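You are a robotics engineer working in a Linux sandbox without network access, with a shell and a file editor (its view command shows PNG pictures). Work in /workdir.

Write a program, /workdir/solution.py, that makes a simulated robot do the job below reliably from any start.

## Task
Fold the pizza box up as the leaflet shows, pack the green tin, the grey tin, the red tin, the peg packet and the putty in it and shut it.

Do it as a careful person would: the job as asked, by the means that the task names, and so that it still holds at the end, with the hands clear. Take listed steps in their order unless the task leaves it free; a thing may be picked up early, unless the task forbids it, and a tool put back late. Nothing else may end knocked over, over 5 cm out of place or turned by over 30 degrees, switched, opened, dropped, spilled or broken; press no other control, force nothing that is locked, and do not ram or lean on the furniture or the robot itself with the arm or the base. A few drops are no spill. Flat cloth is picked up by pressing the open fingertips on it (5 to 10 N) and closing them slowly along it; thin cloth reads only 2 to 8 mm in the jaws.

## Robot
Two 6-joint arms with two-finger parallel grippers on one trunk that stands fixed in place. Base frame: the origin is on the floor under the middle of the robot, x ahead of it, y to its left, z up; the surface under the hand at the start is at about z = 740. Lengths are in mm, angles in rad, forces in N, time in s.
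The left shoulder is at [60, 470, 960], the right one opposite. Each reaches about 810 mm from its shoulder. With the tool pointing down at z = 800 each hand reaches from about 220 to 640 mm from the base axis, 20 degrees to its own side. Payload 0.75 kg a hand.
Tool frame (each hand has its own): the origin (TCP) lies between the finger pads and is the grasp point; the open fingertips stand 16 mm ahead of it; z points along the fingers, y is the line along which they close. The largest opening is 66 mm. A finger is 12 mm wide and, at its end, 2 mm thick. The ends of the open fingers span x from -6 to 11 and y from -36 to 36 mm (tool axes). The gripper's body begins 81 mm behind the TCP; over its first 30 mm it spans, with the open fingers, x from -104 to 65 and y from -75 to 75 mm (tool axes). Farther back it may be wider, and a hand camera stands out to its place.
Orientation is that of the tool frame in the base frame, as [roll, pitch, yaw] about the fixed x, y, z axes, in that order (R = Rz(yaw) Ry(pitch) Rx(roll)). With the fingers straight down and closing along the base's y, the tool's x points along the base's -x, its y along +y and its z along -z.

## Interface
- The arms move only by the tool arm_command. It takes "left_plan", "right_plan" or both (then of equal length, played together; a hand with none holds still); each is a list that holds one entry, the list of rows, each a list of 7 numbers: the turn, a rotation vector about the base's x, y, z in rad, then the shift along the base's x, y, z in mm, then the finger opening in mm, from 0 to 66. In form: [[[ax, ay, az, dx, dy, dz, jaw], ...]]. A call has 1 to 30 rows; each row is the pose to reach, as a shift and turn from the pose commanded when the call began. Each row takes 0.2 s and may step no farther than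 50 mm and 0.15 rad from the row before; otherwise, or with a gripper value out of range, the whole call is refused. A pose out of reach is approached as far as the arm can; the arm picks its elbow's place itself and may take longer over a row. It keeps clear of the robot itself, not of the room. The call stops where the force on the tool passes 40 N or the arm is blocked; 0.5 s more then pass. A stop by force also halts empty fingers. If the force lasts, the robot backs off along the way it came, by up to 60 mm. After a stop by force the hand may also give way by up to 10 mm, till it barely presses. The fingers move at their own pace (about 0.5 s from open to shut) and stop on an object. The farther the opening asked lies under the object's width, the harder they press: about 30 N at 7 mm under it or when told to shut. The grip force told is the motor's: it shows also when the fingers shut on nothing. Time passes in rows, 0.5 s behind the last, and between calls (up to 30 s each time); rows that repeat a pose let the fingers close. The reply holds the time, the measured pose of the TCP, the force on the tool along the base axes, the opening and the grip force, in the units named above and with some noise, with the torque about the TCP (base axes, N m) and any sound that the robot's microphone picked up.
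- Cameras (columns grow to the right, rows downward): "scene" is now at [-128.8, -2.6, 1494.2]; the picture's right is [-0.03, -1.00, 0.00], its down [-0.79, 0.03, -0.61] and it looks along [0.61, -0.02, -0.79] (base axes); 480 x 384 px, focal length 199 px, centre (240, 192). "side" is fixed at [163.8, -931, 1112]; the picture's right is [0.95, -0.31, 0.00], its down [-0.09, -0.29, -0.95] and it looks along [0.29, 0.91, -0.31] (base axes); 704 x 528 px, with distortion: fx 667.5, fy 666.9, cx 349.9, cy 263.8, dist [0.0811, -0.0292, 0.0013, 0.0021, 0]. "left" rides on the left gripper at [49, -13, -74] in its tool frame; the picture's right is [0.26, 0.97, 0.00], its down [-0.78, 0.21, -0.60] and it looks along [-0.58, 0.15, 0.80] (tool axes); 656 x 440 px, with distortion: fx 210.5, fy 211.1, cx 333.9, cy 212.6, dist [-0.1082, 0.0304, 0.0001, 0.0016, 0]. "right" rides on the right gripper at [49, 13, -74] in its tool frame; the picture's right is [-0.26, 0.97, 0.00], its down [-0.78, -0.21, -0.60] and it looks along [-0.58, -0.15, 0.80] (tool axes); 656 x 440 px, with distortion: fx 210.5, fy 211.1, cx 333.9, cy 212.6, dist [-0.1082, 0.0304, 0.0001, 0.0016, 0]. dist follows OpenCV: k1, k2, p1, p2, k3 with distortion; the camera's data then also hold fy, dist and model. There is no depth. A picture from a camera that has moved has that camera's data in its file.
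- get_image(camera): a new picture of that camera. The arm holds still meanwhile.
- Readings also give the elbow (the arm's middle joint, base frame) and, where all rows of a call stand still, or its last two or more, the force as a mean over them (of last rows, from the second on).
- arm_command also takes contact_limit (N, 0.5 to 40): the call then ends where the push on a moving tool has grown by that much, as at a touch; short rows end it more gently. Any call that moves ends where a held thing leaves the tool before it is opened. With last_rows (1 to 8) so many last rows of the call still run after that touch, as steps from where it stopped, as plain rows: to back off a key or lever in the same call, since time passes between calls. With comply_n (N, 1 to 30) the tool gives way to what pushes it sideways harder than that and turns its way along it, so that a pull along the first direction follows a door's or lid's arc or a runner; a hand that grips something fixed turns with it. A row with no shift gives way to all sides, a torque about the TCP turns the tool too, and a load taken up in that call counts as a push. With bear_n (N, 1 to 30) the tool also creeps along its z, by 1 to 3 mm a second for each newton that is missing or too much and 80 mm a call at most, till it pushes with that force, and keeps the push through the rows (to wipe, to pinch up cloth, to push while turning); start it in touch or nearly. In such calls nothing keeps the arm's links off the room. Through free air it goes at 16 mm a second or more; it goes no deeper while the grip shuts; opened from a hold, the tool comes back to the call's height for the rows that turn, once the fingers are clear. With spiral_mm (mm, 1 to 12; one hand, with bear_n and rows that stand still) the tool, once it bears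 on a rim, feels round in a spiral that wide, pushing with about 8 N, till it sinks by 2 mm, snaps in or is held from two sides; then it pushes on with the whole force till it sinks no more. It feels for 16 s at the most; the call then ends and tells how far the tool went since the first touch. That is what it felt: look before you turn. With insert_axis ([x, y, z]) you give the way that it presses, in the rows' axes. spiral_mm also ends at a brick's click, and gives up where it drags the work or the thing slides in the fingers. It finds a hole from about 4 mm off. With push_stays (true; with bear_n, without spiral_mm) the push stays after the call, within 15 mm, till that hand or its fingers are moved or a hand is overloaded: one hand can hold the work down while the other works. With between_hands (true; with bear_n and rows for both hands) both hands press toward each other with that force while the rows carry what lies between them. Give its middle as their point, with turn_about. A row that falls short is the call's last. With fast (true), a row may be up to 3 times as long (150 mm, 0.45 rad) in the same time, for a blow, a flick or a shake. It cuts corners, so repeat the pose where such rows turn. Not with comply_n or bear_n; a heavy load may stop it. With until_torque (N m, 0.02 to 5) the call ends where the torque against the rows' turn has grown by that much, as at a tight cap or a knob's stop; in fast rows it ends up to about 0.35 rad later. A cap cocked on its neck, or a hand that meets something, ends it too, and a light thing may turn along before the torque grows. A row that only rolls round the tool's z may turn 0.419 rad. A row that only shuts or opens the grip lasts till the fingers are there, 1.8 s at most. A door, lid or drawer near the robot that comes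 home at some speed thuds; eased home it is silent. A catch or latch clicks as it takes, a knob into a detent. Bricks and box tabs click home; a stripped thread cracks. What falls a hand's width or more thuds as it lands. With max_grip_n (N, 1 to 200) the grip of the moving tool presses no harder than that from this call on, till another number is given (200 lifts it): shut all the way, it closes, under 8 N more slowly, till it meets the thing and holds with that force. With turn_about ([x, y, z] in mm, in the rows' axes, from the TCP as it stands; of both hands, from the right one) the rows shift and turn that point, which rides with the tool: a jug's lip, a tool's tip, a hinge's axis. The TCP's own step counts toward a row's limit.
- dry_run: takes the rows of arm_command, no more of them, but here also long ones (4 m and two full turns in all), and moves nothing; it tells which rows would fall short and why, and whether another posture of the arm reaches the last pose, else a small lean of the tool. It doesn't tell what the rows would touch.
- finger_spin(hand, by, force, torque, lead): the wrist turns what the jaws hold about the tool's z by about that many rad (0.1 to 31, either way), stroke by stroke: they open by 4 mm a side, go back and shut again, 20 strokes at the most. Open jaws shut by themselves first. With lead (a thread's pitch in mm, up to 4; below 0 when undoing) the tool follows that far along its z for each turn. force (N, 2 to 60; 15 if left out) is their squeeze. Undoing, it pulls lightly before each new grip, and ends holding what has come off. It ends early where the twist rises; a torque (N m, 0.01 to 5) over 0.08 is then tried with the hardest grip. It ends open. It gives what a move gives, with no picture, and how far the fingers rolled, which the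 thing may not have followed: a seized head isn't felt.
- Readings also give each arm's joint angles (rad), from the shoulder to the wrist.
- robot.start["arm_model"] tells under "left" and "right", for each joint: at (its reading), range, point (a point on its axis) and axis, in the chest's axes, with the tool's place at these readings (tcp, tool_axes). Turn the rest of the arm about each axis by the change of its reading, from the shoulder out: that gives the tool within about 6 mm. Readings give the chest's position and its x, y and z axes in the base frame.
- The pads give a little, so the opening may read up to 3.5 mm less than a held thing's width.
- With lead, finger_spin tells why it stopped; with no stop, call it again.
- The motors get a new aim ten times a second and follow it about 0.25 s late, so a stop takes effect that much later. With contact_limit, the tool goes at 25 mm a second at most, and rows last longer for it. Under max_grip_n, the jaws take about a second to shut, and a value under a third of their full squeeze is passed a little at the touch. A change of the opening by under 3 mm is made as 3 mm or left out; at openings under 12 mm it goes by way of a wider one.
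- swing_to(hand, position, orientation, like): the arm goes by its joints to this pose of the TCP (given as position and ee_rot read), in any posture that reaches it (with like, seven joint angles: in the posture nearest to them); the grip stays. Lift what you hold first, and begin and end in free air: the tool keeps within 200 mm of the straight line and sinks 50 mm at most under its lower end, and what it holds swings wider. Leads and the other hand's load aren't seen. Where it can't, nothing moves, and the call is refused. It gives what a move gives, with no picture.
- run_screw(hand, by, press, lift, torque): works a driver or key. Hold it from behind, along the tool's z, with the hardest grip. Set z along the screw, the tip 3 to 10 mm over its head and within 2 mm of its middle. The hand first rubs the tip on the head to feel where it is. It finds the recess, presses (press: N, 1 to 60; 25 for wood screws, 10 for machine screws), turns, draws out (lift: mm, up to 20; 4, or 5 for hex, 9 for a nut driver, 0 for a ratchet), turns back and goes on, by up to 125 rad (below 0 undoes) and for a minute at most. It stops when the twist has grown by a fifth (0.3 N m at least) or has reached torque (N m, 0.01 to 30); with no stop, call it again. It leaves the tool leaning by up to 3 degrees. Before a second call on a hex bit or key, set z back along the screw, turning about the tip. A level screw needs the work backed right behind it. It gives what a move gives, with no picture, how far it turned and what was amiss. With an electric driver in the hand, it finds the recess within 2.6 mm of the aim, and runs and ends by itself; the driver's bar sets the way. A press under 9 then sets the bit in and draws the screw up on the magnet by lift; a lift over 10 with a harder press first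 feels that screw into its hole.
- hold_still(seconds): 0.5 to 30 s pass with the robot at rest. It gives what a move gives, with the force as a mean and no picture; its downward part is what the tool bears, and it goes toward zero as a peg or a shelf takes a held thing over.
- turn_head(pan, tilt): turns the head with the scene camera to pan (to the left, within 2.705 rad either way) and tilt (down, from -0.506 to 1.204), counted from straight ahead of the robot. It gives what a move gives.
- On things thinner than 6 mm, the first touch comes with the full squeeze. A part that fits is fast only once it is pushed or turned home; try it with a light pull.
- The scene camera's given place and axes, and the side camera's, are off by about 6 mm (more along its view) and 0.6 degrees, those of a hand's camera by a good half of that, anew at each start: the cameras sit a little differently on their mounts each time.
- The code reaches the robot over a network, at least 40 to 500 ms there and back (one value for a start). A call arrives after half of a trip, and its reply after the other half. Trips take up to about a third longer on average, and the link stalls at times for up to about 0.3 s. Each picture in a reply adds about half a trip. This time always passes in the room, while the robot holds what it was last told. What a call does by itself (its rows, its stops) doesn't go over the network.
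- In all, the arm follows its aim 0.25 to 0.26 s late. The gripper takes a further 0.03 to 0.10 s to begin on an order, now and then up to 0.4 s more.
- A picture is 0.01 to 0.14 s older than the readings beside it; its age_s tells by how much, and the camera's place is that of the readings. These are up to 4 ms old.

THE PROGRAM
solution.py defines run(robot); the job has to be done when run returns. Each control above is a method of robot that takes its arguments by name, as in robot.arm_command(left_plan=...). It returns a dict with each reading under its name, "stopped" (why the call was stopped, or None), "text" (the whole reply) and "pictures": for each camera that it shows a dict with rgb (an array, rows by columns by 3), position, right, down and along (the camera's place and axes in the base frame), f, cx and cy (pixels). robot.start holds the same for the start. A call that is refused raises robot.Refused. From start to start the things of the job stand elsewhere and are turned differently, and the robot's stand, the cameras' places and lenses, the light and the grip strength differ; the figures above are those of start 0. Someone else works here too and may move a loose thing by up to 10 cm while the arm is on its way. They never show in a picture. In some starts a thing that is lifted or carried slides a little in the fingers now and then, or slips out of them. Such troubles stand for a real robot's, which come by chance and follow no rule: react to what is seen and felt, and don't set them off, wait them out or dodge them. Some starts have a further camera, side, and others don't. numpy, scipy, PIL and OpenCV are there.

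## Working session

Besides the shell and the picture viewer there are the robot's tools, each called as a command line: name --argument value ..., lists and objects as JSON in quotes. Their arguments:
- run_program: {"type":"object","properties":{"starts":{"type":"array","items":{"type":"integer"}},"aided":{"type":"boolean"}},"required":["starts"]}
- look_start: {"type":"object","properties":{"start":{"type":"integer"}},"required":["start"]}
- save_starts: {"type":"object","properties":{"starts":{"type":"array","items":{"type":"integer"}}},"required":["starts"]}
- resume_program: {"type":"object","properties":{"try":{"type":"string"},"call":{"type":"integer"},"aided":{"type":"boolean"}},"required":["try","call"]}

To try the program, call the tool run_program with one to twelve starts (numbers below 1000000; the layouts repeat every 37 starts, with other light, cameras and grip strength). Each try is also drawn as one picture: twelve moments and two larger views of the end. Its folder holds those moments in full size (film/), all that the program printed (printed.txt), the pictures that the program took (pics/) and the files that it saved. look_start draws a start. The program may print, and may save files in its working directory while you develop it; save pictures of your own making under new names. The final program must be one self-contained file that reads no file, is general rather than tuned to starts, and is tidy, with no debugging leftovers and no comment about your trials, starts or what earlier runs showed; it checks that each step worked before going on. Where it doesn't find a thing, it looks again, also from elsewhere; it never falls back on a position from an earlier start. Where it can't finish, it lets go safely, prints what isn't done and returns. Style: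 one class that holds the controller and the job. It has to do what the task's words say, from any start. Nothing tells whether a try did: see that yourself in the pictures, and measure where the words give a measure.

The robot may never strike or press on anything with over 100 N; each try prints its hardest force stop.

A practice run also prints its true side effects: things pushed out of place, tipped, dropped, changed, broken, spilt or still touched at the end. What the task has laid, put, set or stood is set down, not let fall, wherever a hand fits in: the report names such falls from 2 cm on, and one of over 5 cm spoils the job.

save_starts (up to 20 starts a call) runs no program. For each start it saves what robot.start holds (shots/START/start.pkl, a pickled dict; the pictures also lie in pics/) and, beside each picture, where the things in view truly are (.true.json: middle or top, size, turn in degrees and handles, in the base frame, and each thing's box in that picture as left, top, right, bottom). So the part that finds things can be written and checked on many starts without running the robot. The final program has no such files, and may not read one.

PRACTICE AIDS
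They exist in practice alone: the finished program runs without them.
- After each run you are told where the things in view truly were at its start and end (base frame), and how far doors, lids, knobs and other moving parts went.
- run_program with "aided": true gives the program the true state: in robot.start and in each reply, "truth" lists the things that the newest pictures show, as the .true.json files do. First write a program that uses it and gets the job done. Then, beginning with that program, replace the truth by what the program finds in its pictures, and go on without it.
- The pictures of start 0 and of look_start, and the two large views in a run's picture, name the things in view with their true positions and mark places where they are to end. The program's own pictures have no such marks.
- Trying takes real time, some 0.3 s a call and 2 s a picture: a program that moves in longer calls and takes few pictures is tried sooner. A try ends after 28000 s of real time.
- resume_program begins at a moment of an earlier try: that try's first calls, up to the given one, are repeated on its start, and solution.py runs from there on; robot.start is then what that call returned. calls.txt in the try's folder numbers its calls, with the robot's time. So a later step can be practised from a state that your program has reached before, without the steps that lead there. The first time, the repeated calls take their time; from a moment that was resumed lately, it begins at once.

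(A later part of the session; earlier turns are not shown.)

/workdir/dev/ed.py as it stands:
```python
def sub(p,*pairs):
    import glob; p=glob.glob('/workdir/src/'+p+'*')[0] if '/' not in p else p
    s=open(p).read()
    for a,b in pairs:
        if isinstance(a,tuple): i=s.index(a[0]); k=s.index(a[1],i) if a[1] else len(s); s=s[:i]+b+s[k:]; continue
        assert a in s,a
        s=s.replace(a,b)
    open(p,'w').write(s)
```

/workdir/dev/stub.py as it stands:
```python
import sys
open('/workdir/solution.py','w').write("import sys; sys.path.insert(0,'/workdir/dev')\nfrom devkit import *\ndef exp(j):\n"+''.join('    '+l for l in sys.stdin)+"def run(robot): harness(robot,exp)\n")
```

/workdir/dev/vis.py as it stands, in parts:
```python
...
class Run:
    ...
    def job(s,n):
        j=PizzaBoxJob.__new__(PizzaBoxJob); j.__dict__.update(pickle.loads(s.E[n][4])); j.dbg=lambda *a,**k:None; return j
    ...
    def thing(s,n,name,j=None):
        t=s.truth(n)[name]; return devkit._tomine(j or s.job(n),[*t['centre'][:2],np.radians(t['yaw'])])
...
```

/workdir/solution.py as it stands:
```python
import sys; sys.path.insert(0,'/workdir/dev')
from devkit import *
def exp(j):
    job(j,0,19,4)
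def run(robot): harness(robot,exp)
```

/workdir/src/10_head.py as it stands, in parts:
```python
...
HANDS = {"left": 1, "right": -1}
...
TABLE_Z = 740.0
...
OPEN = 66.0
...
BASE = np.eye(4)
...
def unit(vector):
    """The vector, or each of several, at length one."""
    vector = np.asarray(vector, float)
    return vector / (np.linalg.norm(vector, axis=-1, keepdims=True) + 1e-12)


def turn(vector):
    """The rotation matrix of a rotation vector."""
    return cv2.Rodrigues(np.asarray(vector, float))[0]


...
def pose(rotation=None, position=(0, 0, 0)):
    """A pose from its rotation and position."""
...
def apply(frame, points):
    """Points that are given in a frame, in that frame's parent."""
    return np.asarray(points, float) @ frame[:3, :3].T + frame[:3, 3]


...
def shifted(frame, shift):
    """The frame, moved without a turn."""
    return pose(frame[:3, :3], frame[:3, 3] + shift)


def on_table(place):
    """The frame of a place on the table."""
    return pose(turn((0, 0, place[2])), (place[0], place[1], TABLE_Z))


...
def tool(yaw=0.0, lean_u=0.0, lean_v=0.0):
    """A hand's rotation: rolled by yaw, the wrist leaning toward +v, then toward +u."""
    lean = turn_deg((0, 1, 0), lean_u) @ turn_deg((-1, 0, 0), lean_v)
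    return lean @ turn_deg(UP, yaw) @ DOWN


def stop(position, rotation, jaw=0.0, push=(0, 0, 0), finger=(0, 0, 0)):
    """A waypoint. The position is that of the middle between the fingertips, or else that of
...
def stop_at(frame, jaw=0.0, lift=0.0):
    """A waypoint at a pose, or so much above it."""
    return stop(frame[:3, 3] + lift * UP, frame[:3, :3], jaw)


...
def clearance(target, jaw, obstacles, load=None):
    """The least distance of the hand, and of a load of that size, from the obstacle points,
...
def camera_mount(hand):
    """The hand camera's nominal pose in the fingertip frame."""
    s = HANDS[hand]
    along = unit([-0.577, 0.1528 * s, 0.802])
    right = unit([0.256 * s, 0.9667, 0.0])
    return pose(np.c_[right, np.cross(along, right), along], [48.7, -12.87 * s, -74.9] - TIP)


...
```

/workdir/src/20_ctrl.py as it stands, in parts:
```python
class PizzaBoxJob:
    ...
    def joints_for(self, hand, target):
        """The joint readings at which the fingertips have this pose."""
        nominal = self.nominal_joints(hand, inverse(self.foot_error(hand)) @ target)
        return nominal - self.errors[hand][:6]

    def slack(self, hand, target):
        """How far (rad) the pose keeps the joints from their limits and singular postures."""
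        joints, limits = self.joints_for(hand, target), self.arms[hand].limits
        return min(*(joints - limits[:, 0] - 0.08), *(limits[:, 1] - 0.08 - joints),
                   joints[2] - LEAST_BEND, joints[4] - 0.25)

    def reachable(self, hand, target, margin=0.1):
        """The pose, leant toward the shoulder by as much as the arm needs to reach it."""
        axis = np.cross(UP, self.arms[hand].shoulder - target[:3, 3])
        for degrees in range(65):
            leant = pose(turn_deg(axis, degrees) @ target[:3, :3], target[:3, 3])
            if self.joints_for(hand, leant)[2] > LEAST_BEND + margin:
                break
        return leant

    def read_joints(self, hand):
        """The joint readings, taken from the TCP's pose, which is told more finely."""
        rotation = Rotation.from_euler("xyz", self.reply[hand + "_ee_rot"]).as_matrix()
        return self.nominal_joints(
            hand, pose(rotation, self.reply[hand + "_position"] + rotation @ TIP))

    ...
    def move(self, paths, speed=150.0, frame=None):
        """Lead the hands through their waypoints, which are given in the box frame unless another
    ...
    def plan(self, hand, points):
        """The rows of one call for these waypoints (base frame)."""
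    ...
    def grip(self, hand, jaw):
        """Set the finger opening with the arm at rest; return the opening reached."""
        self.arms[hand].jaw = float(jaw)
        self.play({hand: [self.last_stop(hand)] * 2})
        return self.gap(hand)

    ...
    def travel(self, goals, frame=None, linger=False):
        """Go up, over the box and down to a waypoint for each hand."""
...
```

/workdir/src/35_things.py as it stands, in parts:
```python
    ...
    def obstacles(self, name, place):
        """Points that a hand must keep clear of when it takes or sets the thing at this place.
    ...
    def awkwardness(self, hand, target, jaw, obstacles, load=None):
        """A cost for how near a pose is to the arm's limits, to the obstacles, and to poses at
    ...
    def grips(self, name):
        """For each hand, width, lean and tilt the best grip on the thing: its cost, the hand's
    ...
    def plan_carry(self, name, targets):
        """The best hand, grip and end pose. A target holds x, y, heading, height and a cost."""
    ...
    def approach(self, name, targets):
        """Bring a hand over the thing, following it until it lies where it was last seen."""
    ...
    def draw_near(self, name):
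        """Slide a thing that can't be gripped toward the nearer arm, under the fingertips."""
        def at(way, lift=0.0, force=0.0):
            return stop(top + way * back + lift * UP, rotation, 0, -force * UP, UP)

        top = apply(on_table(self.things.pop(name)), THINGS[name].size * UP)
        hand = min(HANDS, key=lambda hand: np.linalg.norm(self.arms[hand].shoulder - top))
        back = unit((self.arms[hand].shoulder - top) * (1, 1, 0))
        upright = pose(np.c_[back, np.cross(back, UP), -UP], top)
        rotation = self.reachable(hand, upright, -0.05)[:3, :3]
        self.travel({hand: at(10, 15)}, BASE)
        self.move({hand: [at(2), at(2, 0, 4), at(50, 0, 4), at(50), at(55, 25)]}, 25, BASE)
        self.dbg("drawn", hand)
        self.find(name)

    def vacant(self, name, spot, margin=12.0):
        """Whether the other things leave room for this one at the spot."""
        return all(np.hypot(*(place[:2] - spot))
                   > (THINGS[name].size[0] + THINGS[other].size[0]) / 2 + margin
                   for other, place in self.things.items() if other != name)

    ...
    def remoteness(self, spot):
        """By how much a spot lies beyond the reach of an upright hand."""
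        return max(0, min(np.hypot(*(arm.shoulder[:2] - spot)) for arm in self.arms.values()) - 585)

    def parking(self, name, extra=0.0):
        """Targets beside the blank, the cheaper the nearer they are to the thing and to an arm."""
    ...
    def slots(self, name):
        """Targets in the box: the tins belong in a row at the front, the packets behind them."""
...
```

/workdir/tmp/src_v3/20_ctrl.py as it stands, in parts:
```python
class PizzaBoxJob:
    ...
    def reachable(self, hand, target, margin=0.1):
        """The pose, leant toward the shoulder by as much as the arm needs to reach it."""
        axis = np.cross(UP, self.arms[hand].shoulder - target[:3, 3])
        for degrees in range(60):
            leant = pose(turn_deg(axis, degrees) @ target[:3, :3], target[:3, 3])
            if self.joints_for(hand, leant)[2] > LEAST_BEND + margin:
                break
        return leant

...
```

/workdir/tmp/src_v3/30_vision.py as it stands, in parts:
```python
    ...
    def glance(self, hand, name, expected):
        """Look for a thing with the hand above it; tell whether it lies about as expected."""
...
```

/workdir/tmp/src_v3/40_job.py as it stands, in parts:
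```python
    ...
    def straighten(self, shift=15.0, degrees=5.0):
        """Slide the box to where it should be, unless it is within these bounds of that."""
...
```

```bash
cd /workdir && ./py <<'E'
from ed import sub
sub('35',(('''        def at(way, lift=0.0, force=0.0):''','''        self.dbg("drawn"'''),'''        def at(way, lift=0.0, force=0.0):
            leans = [turn((0, 0, np.arctan2(-back[1], -back[0]))) @ tool(0, -lean)
                     for lean in range(0, 67, 3)]
            return min((stop(top + way * back + lift * UP, lean, 0, -force * UP, UP)
                        for lean in leans),
                       key=lambda point: self.awkwardness(hand, point.pose, 0, around))

        top = apply(on_table(self.things.pop(name)), THINGS[name].size * UP)
        hand = min(HANDS, key=lambda hand: np.linalg.norm(self.arms[hand].shoulder - top))
        back, around = unit((self.arms[hand].shoulder - top) * (1, 1, 0)), self.obstacles(name, top)
        if self.awkwardness(hand, at(3).pose, 0, around) == np.inf:
            raise RuntimeError(f"the {name} is out of reach")
        self.travel({hand: at(10, 15)}, BASE)
        self.move({hand: [at(3), *(at(way, 0, 4) for way in (3, 20, 40, 60)), at(60), at(62, 25)]},
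                  25, BASE)
'''))
sub('20',("for degrees in range(65):","for degrees in range(60):"))
E
./py <<'E'
from vis import *
R=Run('072_start75'); j=R.job(297); j.blocked=[]
def mv(p,*a):
    for h,w in p.items():
        for s in (w if isinstance(w,list) else [w]): print(h,s.pose[:3,3],np.degrees(np.arccos(-s.pose[2,2])).round(),j.joints_for(h,s.pose)*100,j.slack(h,s.pose).round(2),round(clearance(s.pose,0,j.obstacles('green tin',(736,120)))))
j.move=j.travel=mv; j.find=lambda *a:None
for x in (736.5,745,750):
    j.things['green tin']=np.array([x,120,0]); j.draw_near('green tin')
E
echo /workdir/runs/072_start75/ck_13.pkl > dev/resume.txt
python3 dev/stub.py <<'E'
job(j,14,18,3)
E
```

```text
Traceback (most recent call last):
  File "<stdin>", line 8, in <module>
  File "/tmp/built_15379.py", line 1218, in draw_near
    raise RuntimeError(f"the {name} is out of reach")
RuntimeError: the green tin is out of reach
```

resume_program --try "072_start75" --call 284 --aided true

```text
start 75: the program ran to its end; ended at 757 s after 32 calls; force stops 0; side effects: none; picture: runs/084_start75/film.png
truly, at the start (base frame, mm): pizza box middle [308.0, 9.0, 741.0], turned 180.0 degrees; green tin middle [674.0, 145.0, 752.0], turned -70.0 degrees; pizza box inside top [308.0, 7.0, 743.0], turned 180.0 degrees; grey tin middle [573.0, 90.0, 752.0], turned 92.0 degrees; red tin middle [562.0, -20.0, 752.0], turned -136.0 degrees; peg packet middle [550.0, -162.0, 749.0], turned 4.0 degrees; putty middle [532.0, -234.0, 750.0], turned -14.0 degrees; pizza box front wall middle [308.0, 132.0, 741.0], turned to -0.0 degrees (shut 90.0, open 0.0); pizza box back wall middle [308.0, -114.0, 741.0], turned to -0.0 degrees (shut 90.0, open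 0.0); pizza box wall top middle [308.0, 162.0, 741.0], turned to -0.0 degrees (shut 90.0, open 0.0); pizza box right front ear middle [190.0, 132.0, 741.0], turned to -0.0 degrees (shut 90.0, open 0.0); pizza box lid middle [308.0, -232.0, 741.0], turned to 0.0 degrees (shut 90.0, open 0.0); pizza box inner wall middle [308.0, 192.0, 741.0], turned to -0.0 degrees (shut 90.0, open 0.0); pizza box right side middle [190.0, 9.0, 741.0], turned to 0.0 degrees (shut 90.0, open 0.0); pizza box left back ear middle [426.0, -113.0, 741.0], turned to 0.0 degrees (shut 90.0, open 0.0); pizza box right back ear middle [190.0, -113.0, 741.0], turned to 0.0 degrees (shut 90.0, open 0.0)
truly, at the end (base frame, mm): pizza box middle [346.0, -16.0, 741.0], turned -180.0 degrees; green tin middle [734.0, 115.0, 752.0], turned -72.0 degrees; pizza box inside top [346.0, -18.0, 743.0], turned -180.0 degrees; grey tin middle [573.0, 90.0, 752.0], turned 92.0 degrees; red tin middle [522.0, 186.0, 752.0], turned -76.0 degrees; peg packet middle [571.0, -194.0, 749.0], turned -90.0 degrees; putty middle [571.0, -285.0, 750.0], turned -59.0 degrees; pizza box left lid wing middle [433.0, -233.0, 830.0], turned to 89.2 degrees (shut 90.0, open 0.0); pizza box lid flap middle [346.0, -318.0, 875.0], turned to 69.5 degrees (shut 90.0, open 0.0); pizza box lid middle [346.0, -240.0, 810.0], turned to 0.8 degrees (shut 90.0, open 0.0); pizza box wall top middle [345.0, 77.0, 795.0], turned to 88.0 degrees (shut 90.0, open 0.0); pizza box left front ear middle [408.0, 77.0, 768.0], turned to 89.6 degrees (shut 90.0, open 0.0); pizza box right lid wing middle [259.0, -234.0, 830.0], turned to 89.9 degrees (shut 90.0, open 0.0); pizza box left back ear middle [408.0, -110.0, 768.0], turned to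 88.4 degrees (shut 90.0, open 0.0); pizza box front wall middle [345.0, 81.0, 768.0], turned to 89.5 degrees (shut 90.0, open 0.0); pizza box inner wall middle [345.0, 73.0, 769.0], turned to 91.2 degrees (shut 90.0, open 0.0)
truly, parts that move: pizza box front wall turns from 90 (shut) to 0 (open) degrees: -0 at the start, -0 to 90.5 on the way, 89.5 at the end; pizza box back wall turns from 90 (shut) to 0 (open) degrees: -0 at the start, -0.8 to 74.7 on the way, 27.8 at the end; pizza box wall top turns from 90 (shut) to 0 (open) degrees: -0 at the start, -0 to 97.1 on the way, 88 at the end; pizza box right front ear turns from 90 (shut) to 0 (open) degrees: -0 at the start, -23.2 to 149.7 on the way, 89.6 at the end; pizza box lid turns from 90 (shut) to 0 (open) degrees: 0 at the start, -3.6 to 16.9 on the way, 0.8 at the end; pizza box inner wall turns from 90 (shut) to 0 (open) degrees: -0 at the start, -0 to 111.1 on the way, 91.2 at the end; pizza box right side turns from 90 (shut) to 0 (open) degrees: 0 at the start, 0 to 144.6 on the way, 89.5 at the end; pizza box left back ear turns from 90 (shut) to 0 (open) degrees: 0 at the start, -27.9 to 149.6 on the way, 88.4 at the end
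```

```bash
cd /workdir && ./o | cut -c1-170
```

```text
== /workdir/runs/084_start75
== STEP 14 packing the green tin
[286] pinch front wall L [-0.1 93.2 13.8] e[-0.1 -0.  -0.2] g8 f[ 2 -2  5] | box=392 -14 741 y0 t0 flap=70 inner=92 lid=0.8
[288] dragged L [-2.4 91.8 13.6] e[ 2.5 -1.1 -0.4] g30 f[ 0 -1  0] R [  45.1 -288.8  201.5] e[ 0.3 -0.5 -0. ] g66 f[ 4  1 -1] | box=346 -16 741 y0 t0 inner=91 top=88
[292] fit 0.92 [347.2 -13.2   0.1] err [-0.4 -2.4 -0. ] flap=82(70) front=94(90) FFE=97(90) NFE=95(90)
[292] plan green tin [676.5 150.    0. ] left lean 40 w 33.0 to [np.float64(401.10397576997434), np.float64(18.89964117979926), np.float64(1.0491840085828799)] cost 93 |
[294] glance [661.5 158.8   0. ] 0.00 err [-55.7  28.    0. ] z 752 tilt 0 |
[297] spot green tin [736.5 118.8   0. ] 1.42 err [ 1.3 -2.3  0. ] z 752 tilt 0 | FBE=88
Trouble with packing the green tin: no hand gets at the green tin
[303] fit 0.92 [347.1 -13.    0.1] err [-0.4 -2.2 -0.1] flap=82(70) front=94(90) FFE=97(90) NFE=95(90)
Trouble with packing the green tin: the green tin is out of reach
[309] fit 0.91 [347.1 -12.8   0.1] err [-0.5 -1.9 -0.1] flap=82(70) front=95(90) FFE=97(90) NFE=95(90)
[312] spot green tin [736.5 118.8   0. ] 1.43 err [ 1.3 -2.3  0. ] z 752 tilt 0 |
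Trouble with packing the green tin: the green tin is out of reach
FAILED 14 packing the green tin
[316] end |
real 65
```

```bash
cd /workdir && ./py <<'E'
from vis import *
R=Run('072_start75'); j=R.job(297); j.blocked=[]
top=np.array([736.5,119,764]); h='left'; back=unit((j.arms[h].shoulder-top)*(1,1,0)); print(j.errors[h]*100)
ar=j.obstacles('green tin',top)
for way in (3,8,12):
  for lean in range(54,76,3):
    s=stop(top+way*back,turn((0,0,np.arctan2(-back[1],-back[0])))@tool(0,-lean),0,0*UP,UP)
    print(way,lean,j.joints_for(h,s.pose)*100,j.slack(h,s.pose).round(2),round(clearance(s.pose,0,ar)))
E
```

```text
[ -0.1   0.1   0.4  -0.2  -1.5   1.3 -84.7 309.  -56.   -0.   -0.4 -68.5 197.2 -39.5  -0.3  -0.1  -0.6]
3 54 [ 48.4 129.2  57.3  -0.5  34.6  -0.3] -0.15 19
3 57 [ 48.4 126.5  66.2  -1.   23.3   0.2] -0.12 20
3 60 [ 48.4 124.9  72.9  -2.3  12.9   1.5] -0.12 14
3 63 [ 48.4 124.2  78.  -16.8   3.4  16. ] -0.22 9
3 66 [  48.4  124.1   81.9 -309.2    8.7  308.5] -0.16 3
3 69 [  48.4  124.6   84.8 -311.6   17.3  310.9] -0.14 -2
3 72 [  48.4  125.6   86.8 -312.3   25.5  311.6] -0.15 -8
3 75 [  48.4  127.    87.9 -312.6   33.3  311.9] -0.15 -13
8 54 [ 48.4 125.4  65.2  -0.6  30.6  -0.1] -0.11 22
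8 57 [ 48.4 123.3  72.8  -1.3  19.8   0.5] -0.09 20
8 60 [ 48.4 122.1  78.7  -3.3   9.9   2.5] -0.15 14
8 63 [  48.4  121.7   83.4 -283.7    2.6  282.9] -0.22 9
8 66 [  48.4  121.8   86.9 -310.5   11.4  309.7] -0.14 3
8 69 [  48.4  122.4   89.6 -311.9   20.   311.2] -0.15 -2
8 72 [  48.4  123.4   91.5 -312.5   28.1  311.7] -0.15 -8
8 75 [  48.4  124.9   92.5 -312.7   35.8  312. ] -0.15 -13
12 54 [ 48.4 122.8  70.6  -0.7  27.8  -0. ] -0.09 25
12 57 [ 48.4 121.1  77.6  -1.5  17.4   0.7] -0.08 20
12 60 [ 48.4 120.1  83.   -4.6   7.6   3.9] -0.17 14
12 63 [  48.4  119.8   87.4 -303.8    4.7  303. ] -0.2 9
12 66 [  48.4  120.    90.8 -311.    13.5  310.3] -0.14 3
12 69 [  48.4  120.7   93.3 -312.1   21.9  311.4] -0.15 -2
12 72 [  48.4  121.8   95.  -312.5   30.   311.8] -0.15 -8
12 75 [  48.4  123.3   96.  -312.8   37.8  312. ] -0.15 -13
```

```bash
cd /workdir && ./py <<'E'
from ed import sub
sub('35',(('''    def draw_near(self, name):''','''    def vacant(self'''),''),
('''            if not self.grips(name):
                self.draw_near(name)
''',''),
('''        for hand, yaw, (tilt, skew), lean in product(HANDS, yaws, slants, range(-55, 56, 5)):
            height = 4.5 + TIP_HALF * abs(sin(lean)) + 0.3 * abs(tilt) + 3 * (abs(lean) > 50)
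            position = (-np.clip(50 - abs(lean), 3, 10) * sin(lean), 0, height)
''','''        leans = [*product(range(-55, 56, 5), [0]), (55, 5), (56, 9)]
        for hand, yaw, (tilt, skew), (lean, short) in product(HANDS, yaws, slants, leans):
            height = 4.5 + TIP_HALF * abs(sin(lean)) + 0.3 * abs(tilt) + 3 * (abs(lean) > 50)
            depth = np.clip(50 - abs(lean), 3, 10) * sin(lean) - 1.4 * short
            position = (-depth, 0, min(height + short, thing.size[2] - 4))
'''),
('''            cost = (abs(lean) + 1.5 * abs(tilt) + 5 * abs(skew) + 2.5 * (width - thing.size[1])
''','''            cost = (abs(lean) + 1.5 * abs(tilt) + 5 * abs(skew) + 10 * short
                    + 2.5 * (width - thing.size[1])
'''),
('''        pose in the thing's frame, and the roll of the wrist. At need a packet is gripped askew."""''',
'''        pose in the thing's frame, and the roll of the wrist. At need a packet is gripped askew,
        and a thing at the end of the reach short of its middle."""'''),
("to {plan.place}","to {plan.place}") if 0 else ("to {best.place}","to {np.array(best.place)}"))
E
./py <<'E'
from vis import *
R=Run('072_start75'); j=R.job(297); j.blocked=[]; j.dbg=print
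for x in (715,720,725,730,736.5,740,745):
    j.things['green tin']=np.array([x,119,0]); G=j.grips('green tin')
    print(x,[(k,round(v[0]),v[1][:3,3],j.joints_for('left',on_table((x,119,0))@v[1])*100) for k,v in G.items()])
    try: j.plan_carry('green tin',j.slots('green tin')+j.parking('green tin',60-.5*j.remoteness(j.things['green tin'][:2])))
    except RuntimeError as e: print(e)
E
```

```text
715 [(('left', np.float64(33.0), -55, 0), 122, array([ 2.1, -1.2, 11.8]), array([ 48.8, 122. ,  79.4,  18.9,  18.4, -21.7]))]
plan green tin [715 119   0] left lean 55 w 33.0 to [401.3  19.7   1.1] cost 189
720 []
no hand gets at the green tin
725 []
no hand gets at the green tin
730 []
no hand gets at the green tin
736.5 []
no hand gets at the green tin
740 []
no hand gets at the green tin
745 []
no hand gets at the green tin
```

```bash
cd /workdir && ./py <<'E'
from ed import sub
sub('35',("(55, 5), (56, 9)]","(-55, 4), (-56, 8)]"),
('''            depth = np.clip(50 - abs(lean), 3, 10) * sin(lean) - 1.4 * short
            position = (-depth, 0,''','''            depth = np.clip(50 - abs(lean), 3, 10) - 2 * short
            position = (-depth * sin(lean), 0,'''))
E
./py <<'E'
from vis import *
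R=Run('072_start75'); j=R.job(297); j.blocked=[]; j.dbg=print
for x in (705,715,720,725,730,736.5,740,745):
    j.things['green tin']=np.array([x,119,0]); G=j.grips('green tin')
    print(x,[(k[2],round(v[0]),v[1][:3,3],j.joints_for('left',on_table((x,119,0))@v[1])*100) for k,v in G.items()])
    for T in (j.slots('green tin'),j.parking('green tin',60-.5*j.remoteness(j.things['green tin'][:2]))):
      try: j.plan_carry('green tin',T)
      except RuntimeError as e: print(e)
E
```

```text
705 [(-55, 117, array([ 2.4, -0.6, 11.8]), array([ 57.5, 120.7,  82.1, -97.5,  32.2, 112.6])), (-56, 162, array([-10.4,   2.8,  19.9]), array([  58.3,  113. ,   96.7, -124.5,   29.3,  140.7])), (-50, 102, array([ 2. , -1.1,  8.6]), array([ 49.7, 120.6,  78.1,   8.4,  29.6, -10.8]))]
plan green tin [705 119   0] left lean 50 w 33.0 to [401.3  19.7   1.1] cost 147
plan green tin [705 119   0] left lean 55 w 33.0 to [574.  200.    0.5] cost 154
715 [(-55, 122, array([ 2.1, -1.2, 11.8]), array([ 48.8, 122. ,  79.4,  18.9,  18.4, -21.7])), (-56, 172, array([-10.4,   2.8,  19.9]), array([  57.3,  116.6,   89. , -111. ,   30. ,  126.1]))]
plan green tin [715 119   0] left lean 55 w 33.0 to [401.3  19.7   1.1] cost 189
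plan green tin [715 119   0] left lean 55 w 33.0 to [574.   35.    0.5] cost 190
720 [(-56, 180, array([-10.4,   2.8,  19.9]), array([  56.9,  118.5,   84.9, -104. ,   30.7,  118.6])), (-55, 153, array([-3.5,  2. , 15.8]), array([ 48.3, 119.9,  82.3,  22.1,  17.6, -25.2]))]
plan green tin [720 119   0] left lean 56 w 33.0 to [401.3  19.7   0.5] cost 205
plan green tin [720 119   0] left lean 55 w 33.0 to [574.   35.    0.5] cost 207
725 [(-56, 188, array([-10.4,   2.8,  19.9]), array([ 56.4, 120.6,  80.5, -97. ,  31.6, 111.1])), (-55, 156, array([-3.5,  2. , 15.8]), array([ 47.9, 122.2,  77.4,  20.9,  20.2, -24.1]))]
plan green tin [725 119   0] left lean 56 w 33.0 to [401.3  19.7   0.5] cost 214
plan green tin [725 119   0] left lean 55 w 33.0 to [574.   35.    0.5] cost 207
730 [(-56, 197, array([-9.3,  5.4, 19.9]), array([ 47.4, 119.7,  82.4,  29.5,  16.3, -33. ]))]
plan green tin [730 119   0] left lean 56 w 33.0 to [401.3  19.7   1.1] cost 474
plan green tin [730 119   0] left lean 56 w 33.0 to [574.   35.    0.5] cost 450
736.5 [(-56, 197, array([-9.3,  5.4, 19.9]), array([ 46.9, 122.8,  76. ,  26.4,  19.7, -30.1]))]
plan green tin [736.5 119.    0. ] left lean 56 w 33.0 to [401.3  19.7   1.1] cost 274
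plan green tin [736.5 119.    0. ] left lean 56 w 33.0 to [574.   35.    0.5] cost 246
740 []
no hand gets at the green tin
no hand gets at the green tin
745 []
no hand gets at the green tin
no hand gets at the green tin
```

resume_program --try "072_start75" --call 284 --aided true

```text
start 75: the program ran to its end; ended at 880 s after 99 calls; force stops 0; side effects: none; picture: runs/085_start75/film.png
truly, at the start (base frame, mm): pizza box middle [308.0, 9.0, 741.0], turned 180.0 degrees; green tin middle [674.0, 145.0, 752.0], turned -70.0 degrees; pizza box inside top [308.0, 7.0, 743.0], turned 180.0 degrees; grey tin middle [573.0, 90.0, 752.0], turned 92.0 degrees; red tin middle [562.0, -20.0, 752.0], turned -136.0 degrees; peg packet middle [550.0, -162.0, 749.0], turned 4.0 degrees; putty middle [532.0, -234.0, 750.0], turned -14.0 degrees; pizza box front wall middle [308.0, 132.0, 741.0], turned to -0.0 degrees (shut 90.0, open 0.0); pizza box back wall middle [308.0, -114.0, 741.0], turned to -0.0 degrees (shut 90.0, open 0.0); pizza box wall top middle [308.0, 162.0, 741.0], turned to -0.0 degrees (shut 90.0, open 0.0); pizza box right front ear middle [190.0, 132.0, 741.0], turned to -0.0 degrees (shut 90.0, open 0.0); pizza box lid middle [308.0, -232.0, 741.0], turned to 0.0 degrees (shut 90.0, open 0.0); pizza box inner wall middle [308.0, 192.0, 741.0], turned to -0.0 degrees (shut 90.0, open 0.0); pizza box right side middle [190.0, 9.0, 741.0], turned to 0.0 degrees (shut 90.0, open 0.0); pizza box left back ear middle [426.0, -113.0, 741.0], turned to 0.0 degrees (shut 90.0, open 0.0); pizza box right back ear middle [190.0, -113.0, 741.0], turned to 0.0 degrees (shut 90.0, open 0.0)
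truly, at the end (base frame, mm): pizza box middle [346.0, -16.0, 741.0], turned -180.0 degrees; green tin middle [734.0, 115.0, 752.0], turned -72.0 degrees; pizza box inside top [346.0, -18.0, 743.0], turned -180.0 degrees; grey tin middle [573.0, 90.0, 752.0], turned 92.0 degrees; red tin middle [522.0, 186.0, 752.0], turned -76.0 degrees; peg packet middle [571.0, -194.0, 749.0], turned -90.0 degrees; putty middle [571.0, -285.0, 750.0], turned -59.0 degrees; pizza box left lid wing middle [434.0, -233.0, 830.0], turned to 89.2 degrees (shut 90.0, open 0.0); pizza box lid flap middle [348.0, -317.0, 876.0], turned to 69.5 degrees (shut 90.0, open 0.0); pizza box lid middle [347.0, -240.0, 810.0], turned to 0.8 degrees (shut 90.0, open 0.0); pizza box wall top middle [345.0, 77.0, 795.0], turned to 88.0 degrees (shut 90.0, open 0.0); pizza box left front ear middle [407.0, 78.0, 768.0], turned to 89.6 degrees (shut 90.0, open 0.0); pizza box right lid wing middle [260.0, -234.0, 830.0], turned to 89.9 degrees (shut 90.0, open 0.0); pizza box front wall middle [345.0, 81.0, 768.0], turned to 89.5 degrees (shut 90.0, open 0.0); pizza box inner wall middle [345.0, 74.0, 769.0], turned to 91.2 degrees (shut 90.0, open 0.0); pizza box left side middle [437.0, -16.0, 768.0], turned to 89.6 degrees (shut 90.0, open 0.0)
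truly, parts that move: pizza box front wall turns from 90 (shut) to 0 (open) degrees: -0 at the start, -0 to 89.9 on the way, 89.5 at the end; pizza box back wall turns from 90 (shut) to 0 (open) degrees: -0 at the start, -0 to -0 on the way, -0 at the end; pizza box wall top turns from 90 (shut) to 0 (open) degrees: -0 at the start, -0 to 88.9 on the way, 88 at the end; pizza box right front ear turns from 90 (shut) to 0 (open) degrees: -0 at the start, -0 to -0 on the way, -0 at the end; pizza box lid turns from 90 (shut) to 0 (open) degrees: 0 at the start, 0 to 0.9 on the way, 0.8 at the end; pizza box inner wall turns from 90 (shut) to 0 (open) degrees: -0 at the start, -0 to 91.7 on the way, 91.2 at the end; pizza box right side turns from 90 (shut) to 0 (open) degrees: 0 at the start, 0 to 89.5 on the way, 89.5 at the end; pizza box left back ear turns from 90 (shut) to 0 (open) degrees: 0 at the start, 0 to 88.5 on the way, 88.5 at the end
```

```bash
cd /workdir && ./o | cut -c1-170
```

```text
== /workdir/runs/085_start75
== STEP 14 packing the green tin
[286] pinch front wall L [-1.  93.4 13.8] e[-1.   0.2 -0.2] g8 f[-1  2  3] | box=392 -13 742 y0 t0 flap=70 inner=92 lid=0.9
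[288] dragged L [-3.1 93.3 13.8] e[ 1.8  0.4 -0.2] g30 f[0 1 0] R [  45.1 -288.8  201.5] e[ 0.3 -0.5 -0. ] g66 f[4 3 0] | box=346 -16 741 y0 t0 inner=91 lid=0.8 top=88
[292] fit 0.92 [347.5 -12.8   0.4] err [ 0.  -1.9  0.3] flap=82(70) front=94(90) FFE=97(90)
[292] plan green tin [676.5 150.    0. ] left lean 40 w 33.0 to [401.3  19.6   1.1] cost 93 |
[294] glance [662.8 163.8   0. ] 0.00 err [-55.7  28.    0. ] z 752 tilt 0 |
[297] spot green tin [736.5 118.8   0. ] 1.37 err [ 1.3 -2.3  0. ] z 752 tilt 0 |
[297] plan green tin [736.5 118.8   0. ] left lean 56 w 33.0 to [401.2  31.6   1.1] cost 274 |
[299] glance [735.2 131.2   0. ] 0.00 err [ 1.3 -2.3  0. ] z 752 tilt 0 |
[302] spot green tin [736.5 118.8   0. ] 1.44 err [ 1.3 -2.3  0. ] z 752 tilt 0 |
[302] plan green tin [736.5 118.8   0. ] left lean 56 w 33.0 to [401.2  31.6   1.1] cost 274 |
[304] glance [735.2 132.5   0. ] 0.00 err [ 1.3 -2.3  0. ] z 752 tilt 0 |
[307] spot green tin [736.5 118.8   0. ] 1.37 err [ 1.3 -2.3  0. ] z 752 tilt 0 |
[307] plan green tin [736.5 118.8   0. ] left lean 56 w 33.0 to [401.2  31.6   1.1] cost 274 |
[309] glance [732.8 130.    0. ] 0.00 err [ 1.3 -2.3  0. ] z 752 tilt 0 |
[312] spot green tin [736.5 118.8   0. ] 1.46 err [ 1.3 -2.3  0. ] z 752 tilt 0 |
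[312] plan green tin [736.5 118.8   0. ] left lean 56 w 33.0 to [401.2  31.6   1.1] cost 274 |
[314] glance [727.8 127.5   0. ] 0.00 err [ 1.3 -2.3  0. ] z 752 tilt 0 |
[317] spot green tin [736.5 118.8   0. ] 1.45 err [ 1.3 -2.3  0. ] z 752 tilt 0 |
Trouble with packing the green tin: the green tin isn't where it seemed to be
[323] fit 0.92 [347.5 -12.8   0.4] err [-0.  -1.9  0.3] flap=82(70) front=94(90) FFE=97(90)
[323] plan green tin [736.5 118.8   0. ] left lean 56 w 33.0 to [574.   35.    0.5] cost 247 |
[325] glance [735.2 137.5   0. ] 0.00 err [ 1.3 -2.3  0. ] z 752 tilt 0 |
[328] spot green tin [736.5 118.8   0. ] 1.40 err [ 1.3 -2.3  0. ] z 752 tilt 0 |
[328] plan green tin [736.5 118.8   0. ] left lean 56 w 33.0 to [574.   35.    0.5] cost 247 |
[330] glance [725.2 132.5   0. ] 0.00 err [ 1.3 -2.3  0. ] z 752 tilt 0 |
[333] spot green tin [736.5 118.8   0. ] 1.43 err [ 1.3 -2.3  0. ] z 752 tilt 0 |
[333] plan green tin [736.5 118.8   0. ] left lean 56 w 33.0 to [574.   35.    0.5] cost 247 |
[335] glance [727.8 133.8   0. ] 0.00 err [ 1.3 -2.3  0. ] z 752 tilt 0 |
[338] spot green tin [736.5 120.    0. ] 1.32 err [ 1.3 -1.   0. ] z 752 tilt 0 |
[338] plan green tin [736.5 120.    0. ] left lean 56 w 33.0 to [574.   35.    0.5] cost 246 |
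[340] glance [726.5 135.    0. ] 0.00 err [ 1.3 -1.   0. ] z 752 tilt 0 |
[343] spot green tin [736.5 118.8   0. ] 1.42 err [ 1.3 -2.3  0. ] z 752 tilt 0 |
[343] plan green tin [736.5 118.8   0. ] left lean 56 w 33.0 to [574.   35.    0.5] cost 247 |
[345] glance [731.5 132.5   0. ] 0.00 err [ 1.3 -2.3  0. ] z 752 tilt 0 |
[348] spot green tin [736.5 118.8   0. ] 1.43 err [ 1.3 -2.3  0. ] z 752 tilt 0 |
Trouble with packing the green tin: the green tin isn't where it seemed to be
[354] fit 0.92 [347.4 -12.8   0.4] err [-0.1 -1.9  0.3] flap=82(70) front=95(90) FFE=97(90)
[354] plan green tin [736.5 118.8   0. ] left lean 56 w 33.0 to [574.   35.    0.5] cost 247 |
[356] glance [729.  132.5   0. ] 0.00 err [ 1.3 -2.3  0. ] z 752 tilt 0 |
[359] spot green tin [737.8 120.    0. ] 1.34 err [ 2.5 -1.   0. ] z 752 tilt 0 |
[359] plan green tin [737.8 120.    0. ] left lean 56 w 33.0 to [574.   35.    0.5] cost 248 |
[361] glance [720.2 128.8   0. ] 0.00 err [ 2.5 -1.   0. ] z 752 tilt 0 |
[364] spot green tin [737.8 118.8   0. ] 1.28 err [ 2.5 -2.3  0. ] z 752 tilt 0 |
[364] plan green tin [737.8 118.8   0. ] left lean 56 w 33.0 to [574.   35.    0.5] cost 249 |
[366] glance [734.  137.5   0. ] 0.00 err [ 2.5 -2.3  0. ] z 752 tilt 0 |
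[369] spot green tin [736.5 118.8   0. ] 1.48 err [ 1.3 -2.3  0. ] z 752 tilt 0 |
[369] plan green tin [736.5 118.8   0. ] left lean 56 w 33.0 to [574.   35.    0.5] cost 247 |
[371] glance [721.5 130.    0. ] 0.00 err [ 1.3 -2.3  0. ] z 752 tilt 0 |
[374] spot green tin [736.5 118.8   0. ] 1.43 err [ 1.3 -2.3  0. ] z 752 tilt 0 |
[374] plan green tin [736.5 118.8   0. ] left lean 56 w 33.0 to [574.   35.    0.5] cost 247 |
[376] glance [725.2 126.2   0. ] 0.00 err [ 1.3 -2.3  0. ] z 752 tilt 0 |
[379] spot green tin [736.5 118.8   0. ] 1.44 err [ 1.3 -2.3  0. ] z 752 tilt 0 |
Trouble with packing the green tin: the green tin isn't where it seemed to be
FAILED 14 packing the green tin
[383] end |
real 173
```

```bash
cd /workdir && grep -n "def camera_mount" -A12 src/10_head.py; ./py <<'E'
from ed import sub
sub('35',(('''    def approach(self, name, targets):''','''        raise RuntimeError(f"the {name} isn't where'''),'''    def approach(self, name, targets):
        """Bring a hand over the thing, so high that its camera looks down on it, and follow the
        thing until it lies where it was last seen."""
        settled = False
        for _ in range(5):
            plan, expected = self.plan_carry(name, targets), self.things[name]
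            goals = {hand: stop((340, 330 * s - 60, TABLE_Z + 220), tool(0, 0, 10 * s), OPEN)
                     for hand, s in HANDS.items()}
            eye = (plan.hold @ camera_mount(plan.hand))[:3, 3]
            goals[plan.hand] = stop_at(on_table(expected) @ plan.hold, OPEN,
                                       max(42, 10 + np.hypot(*eye[:2]) - eye[2]))
            self.travel(goals, BASE, linger=True)
            if settled or self.glance(plan.hand, name, expected):
                return plan
            settled = np.linalg.norm(self.things[name][:2] - expected[:2]) < 5
'''))
E
```

```text
346:def camera_mount(hand):
347-    """The hand camera's nominal pose in the fingertip frame."""
348-    s = HANDS[hand]
349-    along = unit([-0.577, 0.1528 * s, 0.802])
350-    right = unit([0.256 * s, 0.9667, 0.0])
351-    return pose(np.c_[right, np.cross(along, right), along], [48.7, -12.87 * s, -74.9] - TIP)
352-
353-
354-def project(view, camera, points):
355-    """Pixels of the points, and whether they lie in the picture."""
356-    local = (points - camera[:3, 3]) @ camera[:3, :3]
357-    ahead = local[..., 2] > 0.36 * np.linalg.norm(local, axis=-1)
358-    depth = np.where(ahead, local[..., 2], 1e6)
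```

resume_program --try "072_start75" --call 284 --aided true

```text
start 75: the program ran to its end; ended at 767 s after 36 calls; force stops 0; side effects: none; picture: runs/086_start75/film.png
truly, at the start (base frame, mm): pizza box middle [308.0, 9.0, 741.0], turned 180.0 degrees; green tin middle [674.0, 145.0, 752.0], turned -70.0 degrees; pizza box inside top [308.0, 7.0, 743.0], turned 180.0 degrees; grey tin middle [573.0, 90.0, 752.0], turned 92.0 degrees; red tin middle [562.0, -20.0, 752.0], turned -136.0 degrees; peg packet middle [550.0, -162.0, 749.0], turned 4.0 degrees; putty middle [532.0, -234.0, 750.0], turned -14.0 degrees; pizza box front wall middle [308.0, 132.0, 741.0], turned to -0.0 degrees (shut 90.0, open 0.0); pizza box back wall middle [308.0, -114.0, 741.0], turned to -0.0 degrees (shut 90.0, open 0.0); pizza box wall top middle [308.0, 162.0, 741.0], turned to -0.0 degrees (shut 90.0, open 0.0); pizza box right front ear middle [190.0, 132.0, 741.0], turned to -0.0 degrees (shut 90.0, open 0.0); pizza box lid middle [308.0, -232.0, 741.0], turned to 0.0 degrees (shut 90.0, open 0.0); pizza box inner wall middle [308.0, 192.0, 741.0], turned to -0.0 degrees (shut 90.0, open 0.0); pizza box right side middle [190.0, 9.0, 741.0], turned to 0.0 degrees (shut 90.0, open 0.0); pizza box left back ear middle [426.0, -113.0, 741.0], turned to 0.0 degrees (shut 90.0, open 0.0); pizza box right back ear middle [190.0, -113.0, 741.0], turned to 0.0 degrees (shut 90.0, open 0.0)
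truly, at the end (base frame, mm): pizza box middle [346.0, -16.0, 741.0], turned -180.0 degrees; green tin middle [743.0, 112.0, 752.0], turned -59.0 degrees; pizza box inside top [346.0, -18.0, 743.0], turned -180.0 degrees; grey tin middle [573.0, 90.0, 752.0], turned 92.0 degrees; red tin middle [522.0, 186.0, 752.0], turned -76.0 degrees; peg packet middle [571.0, -194.0, 749.0], turned -90.0 degrees; putty middle [571.0, -285.0, 750.0], turned -59.0 degrees; pizza box lid flap middle [348.0, -317.0, 876.0], turned to 69.5 degrees (shut 90.0, open 0.0); pizza box left lid wing middle [434.0, -233.0, 830.0], turned to 89.2 degrees (shut 90.0, open 0.0); pizza box lid middle [347.0, -240.0, 810.0], turned to 0.8 degrees (shut 90.0, open 0.0); pizza box wall top middle [345.0, 77.0, 795.0], turned to 88.0 degrees (shut 90.0, open 0.0); pizza box right lid wing middle [260.0, -234.0, 830.0], turned to 89.9 degrees (shut 90.0, open 0.0); pizza box left front ear middle [407.0, 78.0, 768.0], turned to 89.6 degrees (shut 90.0, open 0.0); pizza box front wall middle [345.0, 81.0, 768.0], turned to 89.5 degrees (shut 90.0, open 0.0); pizza box inner wall middle [345.0, 74.0, 769.0], turned to 91.2 degrees (shut 90.0, open 0.0); pizza box left side middle [437.0, -16.0, 768.0], turned to 89.6 degrees (shut 90.0, open 0.0)
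truly, parts that move: pizza box front wall turns from 90 (shut) to 0 (open) degrees: -0 at the start, -0 to 89.9 on the way, 89.5 at the end; pizza box back wall turns from 90 (shut) to 0 (open) degrees: -0 at the start, -0 to -0 on the way, -0 at the end; pizza box wall top turns from 90 (shut) to 0 (open) degrees: -0 at the start, -0 to 88.9 on the way, 88 at the end; pizza box right front ear turns from 90 (shut) to 0 (open) degrees: -0 at the start, -0 to -0 on the way, -0 at the end; pizza box lid turns from 90 (shut) to 0 (open) degrees: 0 at the start, 0 to 0.9 on the way, 0.8 at the end; pizza box inner wall turns from 90 (shut) to 0 (open) degrees: -0 at the start, -0 to 91.7 on the way, 91.2 at the end; pizza box right side turns from 90 (shut) to 0 (open) degrees: 0 at the start, 0 to 89.5 on the way, 89.5 at the end; pizza box left back ear turns from 90 (shut) to 0 (open) degrees: 0 at the start, 0 to 88.5 on the way, 88.5 at the end
```

```bash
cd /workdir && ./o | cut -c1-150 | head -60
```

```text
== /workdir/runs/086_start75
== STEP 14 packing the green tin
[286] pinch front wall L [-1.  93.4 13.8] e[-1.   0.2 -0.2] g8 f[-1  2  3] | box=392 -13 742 y0 t0 flap=70 inner=92 lid=0.9
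[288] dragged L [-3.1 93.3 13.8] e[ 1.8  0.4 -0.2] g30 f[0 1 0] R [  45.1 -288.8  201.5] e[ 0.3 -0.5 -0. ] g66 f[4 3 0] | box=346 -16 741 y0 t0 inner=
[292] fit 0.93 [347.4 -12.8   0.4] err [-0.1 -2.   0.3] flap=82(70) front=94(90) FFE=97(90)
[292] plan green tin [676.5 150.    0. ] left lean 40 w 33.0 to [401.2  19.6   1.1] cost 93 |
[294] glance [660.2 161.2   0. ] 0.00 err [-53.7  27.    0. ] z 752 tilt 0 |
[297] spot green tin [736.5 118.8   0. ] 1.42 err [ 1.3 -2.3  0. ] z 752 tilt 0 |
[297] plan green tin [736.5 118.8   0. ] left lean 56 w 33.0 to [401.1  31.6   1.1] cost 274 |
[299] glance [736.5 120.    0. ] 0.98 err [ 1.3 -1.   0. ] z 752 tilt 0 |
[301] missed L [382.1 136.1  19.2] e[ 1.4  0.6 -0.7] g0 f[-4  1  3] |
Trouble with packing the green tin: the fingers missed the green tin
[307] fit 0.92 [347.6 -12.8   0.4] err [ 0.1 -1.9  0.3] flap=82(70) front=95(90) FFE=97(90)
[310] spot green tin [746.5 117.5   0. ] 1.40 err [ 2.2 -0.5  0. ] z 752 tilt 0 |
Trouble with packing the green tin: no hand gets at the green tin
[316] fit 0.92 [347.6 -12.8   0.4] err [ 0.1 -2.   0.3] flap=82(70) front=95(90) FFE=97(90)
Trouble with packing the green tin: no hand gets at the green tin
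FAILED 14 packing the green tin
[320] end |
real 55
```

```bash
cd /workdir && python3 dev/stub.py <<'E'
name='green tin'
j.goal=PACK_PLACE; j.straighten(25,8)
plan=j.approach(name,j.parking(name))
h='left'; T=on_table(j.things[name]); d=unit(plan.hold[:3,3]*(1,1,0))
for back,z in ((10,45),(10,20),(7,20),(4,20),(1,20),(1,16),(4,19)):
    P=T@pose(plan.hold[:3,:3],d*back+z*UP)
    j.move({h:[stop_at(P,55)]*2},40,BASE); j.say(f'{back} {z} want {j.joints_for(h,P)*100} got {j.read_joints(h)*100}',h); print('   ',j.reply['text'][:150].replace('\n',' '))
print(j.grip(h,0))
j.move({h:[stop_at(shifted(P,(0,0,12)),0),stop_at(shifted(P,(-20,10,12)),0)]},40,BASE); j.say('lifted',h,pics=['left'])
print(j.robot.known[name])
E
```

```text
(no output)
```

resume_program --try "072_start75" --call 284 --aided true

```text
start 75: the program ran to its end; ended at 757 s after 28 calls; force stops 0; side effects: none; picture: runs/087_start75/film.png
truly, at the start (base frame, mm): pizza box middle [308.0, 9.0, 741.0], turned 180.0 degrees; green tin middle [674.0, 145.0, 752.0], turned -70.0 degrees; pizza box inside top [308.0, 7.0, 743.0], turned 180.0 degrees; grey tin middle [573.0, 90.0, 752.0], turned 92.0 degrees; red tin middle [562.0, -20.0, 752.0], turned -136.0 degrees; peg packet middle [550.0, -162.0, 749.0], turned 4.0 degrees; putty middle [532.0, -234.0, 750.0], turned -14.0 degrees; pizza box front wall middle [308.0, 132.0, 741.0], turned to -0.0 degrees (shut 90.0, open 0.0); pizza box back wall middle [308.0, -114.0, 741.0], turned to -0.0 degrees (shut 90.0, open 0.0); pizza box wall top middle [308.0, 162.0, 741.0], turned to -0.0 degrees (shut 90.0, open 0.0); pizza box right front ear middle [190.0, 132.0, 741.0], turned to -0.0 degrees (shut 90.0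, open 0.0); pizza box lid middle [308.0, -232.0, 741.0], turned to 0.0 degrees (shut 90.0, open 0.0); pizza box inner wall middle [308.0, 192.0, 741.0], turned to -0.0 degrees (shut 90.0, open 0.0); pizza box right side middle [190.0, 9.0, 741.0], turned to 0.0 degrees (shut 90.0, open 0.0); pizza box left back ear middle [426.0, -113.0, 741.0], turned to 0.0 degrees (shut 90.0, open 0.0); pizza box right back ear middle [190.0, -113.0, 741.0], turned to 0.0 degrees (shut 90.0, open 0.0)
truly, at the end (base frame, mm): pizza box middle [346.0, -16.0, 741.0], turned -180.0 degrees; green tin middle [746.0, 109.0, 752.0], turned -35.0 degrees; pizza box inside top [346.0, -18.0, 743.0], turned -180.0 degrees; grey tin middle [573.0, 90.0, 752.0], turned 92.0 degrees; red tin middle [522.0, 186.0, 752.0], turned -76.0 degrees; peg packet middle [571.0, -194.0, 749.0], turned -90.0 degrees; putty middle [571.0, -285.0, 750.0], turned -59.0 degrees; pizza box lid flap middle [348.0, -317.0, 876.0], turned to 69.5 degrees (shut 90.0, open 0.0); pizza box lid middle [347.0, -240.0, 810.0], turned to 0.8 degrees (shut 90.0, open 0.0); pizza box right lid wing middle [260.0, -234.0, 830.0], turned to 89.9 degrees (shut 90.0, open 0.0); pizza box left lid wing middle [434.0, -233.0, 830.0], turned to 89.2 degrees (shut 90.0, open 0.0); pizza box leaflet middle [725.0, -131.0, 873.0], turned -89.0 degrees; anchor locker middle [507.0, 320.0, 747.0], turned -90.0 degrees; pizza box left front ear middle [408.0, 78.0, 768.0], turned to 89.6 degrees (shut 90.0, open 0.0); pizza box left side middle [437.0, -16.0, 768.0], turned to 89.6 degrees (shut 90.0, open 0.0); radome middle [507.0, 375.0, 751.0], turned -90.0 degrees
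truly, parts that move: pizza box front wall turns from 90 (shut) to 0 (open) degrees: -0 at the start, -0 to 89.9 on the way, 89.5 at the end; pizza box back wall turns from 90 (shut) to 0 (open) degrees: -0 at the start, -0 to 27.8 on the way, 27.8 at the end; pizza box wall top turns from 90 (shut) to 0 (open) degrees: -0 at the start, -0 to 88.9 on the way, 88 at the end; pizza box right front ear turns from 90 (shut) to 0 (open) degrees: -0 at the start, -0 to -0 on the way, -0 at the end; pizza box lid turns from 90 (shut) to 0 (open) degrees: 0 at the start, 0 to 0.9 on the way, 0.8 at the end; pizza box inner wall turns from 90 (shut) to 0 (open) degrees: -0 at the start, -0 to 91.7 on the way, 91.2 at the end; pizza box right side turns from 90 (shut) to 0 (open) degrees: 0 at the start, 0 to 89.5 on the way, 89.5 at the end; pizza box left back ear turns from 90 (shut) to 0 (open) degrees: 0 at the start, 0 to 0 on the way, 0 at the end
```

```bash
cd /workdir && ./o | cut -c1-230 | tail -22
```

```text
[292] plan green tin [676.5 150.    0. ] left lean 40 w 33.0 to [574. 200.   1.] cost 112 |
[295] glance [732.8 120.    0. ] 1.08 err [ 0.5 -2.   0. ] z 752 tilt 0 |
[295] plan green tin [732.8 120.    0. ] left lean 56 w 33.0 to [574.   35.    0.5] cost 270 |
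[298] glance [735.2 120.    0. ] 1.23 err [ 0. -1.  0.] z 752 tilt 0 |
[299] 10 45 want [ 46.9 116.5  80.   23.8  21.8 -27.5] got [ 46.6 116.4  79.7  22.8  22.5 -26.9] L [381.  137.2  45.9] e[1.  1.9 0.9] g56 f[-9  3  4] |
    time: 744.7 left_position: [716.7, 128.5, 795.8] left_ee_rot: [3.126, 0.962, 2.595] left_wrist_force: [-9.1, 3.3, 3.7] left_mean force: [-9.66, 3.41, 
[300] 10 20 want [ 46.9 122.3  76.9  27.3  19.2 -31. ] got [ 46.6 122.1  77.1  25.7  19.3 -29.6] L [380.7 137.4  20.1] e[0.7 2.1 0.1] g56 f[-11   2   4] |
    time: 746.3 left_position: [716.3, 128.6, 770.0] left_ee_rot: [3.128, 0.963, 2.599] left_wrist_force: [-10.6, 2.4, 4.1] left_wrist_torque: [0.04, 0.14
[301] 7 20 want [ 46.9 124.   73.4  24.7  21.  -28.3] got [ 46.6 123.   75.1  25.   20.5 -29. ] L [382.  136.3  20.2] e[-0.6  2.6  0.2] g56 f[-13   5   3] |
    time: 747.4 left_position: [717.6, 127.6, 770.1] left_ee_rot: [3.128, 0.962, 2.597] left_wrist_force: [-13.1, 4.9, 3.1] left_wrist_torque: [0.04, -0.0
[303] 4 20 want [ 46.9 125.8  69.6  22.4  22.9 -25.9] got [ 46.6 123.1  74.9  24.6  21.1 -29.1] L [381.8 136.5  19.6] e[-0.3  0.3 -0.6] g56 f[-1  1 -1] |
    time: 749.0 left_position: [717.4, 127.8, 769.6] left_ee_rot: [3.121, 0.958, 2.588] left_wrist_force: [-1.3, 1.1, -0.7] left_wrist_torque: [-0.03, -0.
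[305] 1 20 want [ 47.  127.8  65.5  20.3  25.  -23.8] got [ 46.7 123.1  74.4  24.6  21.4 -28.3] L [382.2 135.5  21.5] e[-0.5 -0.5 -0. ] g56 f[-2  0  0] |
    time: 750.6 left_position: [717.8, 126.8, 771.4] left_ee_rot: [3.133, 0.96, 2.601] left_wrist_force: [-2.2, 0.3, -0.1] left_wrist_torque: [-0.06, -0.0
[307] 1 16 want [ 47.  128.8  64.7  20.5  24.7 -24.1] got [ 46.7 123.1  74.3  24.8  21.3 -28.9] L [382.6 135.5  22. ] e[-0.3  0.1 -0.6] g56 f[-4  2  0] |
    time: 752.2 left_position: [718.2, 126.8, 771.9] left_ee_rot: [3.128, 0.962, 2.595] left_wrist_force: [-4.0, 2.2, -0.1] left_wrist_torque: [-0.01, -0.
[309] 4 19 want [ 46.9 126.1  69.4  22.4  22.8 -26. ] got [ 46.7 123.2  74.   24.1  21.6 -27.9] L [382.5 135.3  21.9] e[-0.9 -0.3 -1.1] g56 f[-4  2  0] |
    time: 753.9 left_position: [718.1, 126.6, 771.8] left_ee_rot: [3.131, 0.96, 2.599] left_wrist_force: [-3.9, 1.7, 0.0] left_wrist_torque: [-0.02, -0.05
0.0
[312] lifted L [365.8 142.1  32.5] e[ 0.5 -0.3  1.5] g0 f[10 -2 -6] |
{'name': 'green tin', 'centre': [746.0, 109.0, 752.0], 'size': [33.0, 33.0, 24.0], 'yaw': -35.0, 'tilt': 0, 'foot_top_z': [740.0, 764.0], 'n': 312}
real 42
```

```bash
cd /workdir && python3 dev/stub.py <<'E'
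name='green tin'
j.goal=PACK_PLACE; j.straighten(25,8)
plan=j.approach(name,j.parking(name))
h='left'; top=apply(on_table(j.things[name]),THINGS[name].size*UP); back=unit((j.arms[h].shoulder-top)*(1,1,0))
def at(way,lift=0,force=0): return stop(top+way*back+lift*UP,turn((0,0,np.arctan2(-back[1],-back[0])))@tool(0,-58+way/4),0,-force*UP,UP)
for a in ((10,12),(10,0),(10,0,3),(16,0,3),(24,0,3),(45,0,3),(45,0),(45,60)):
    j.move({h:[at(*a)]},25,BASE); j.say(f'{a} {j.read_joints(h)*100}',h,pics=[h]); t=j.robot.known[name]; print('    ',t['centre'],t['tilt'])
E
```

```text
(no output)
```

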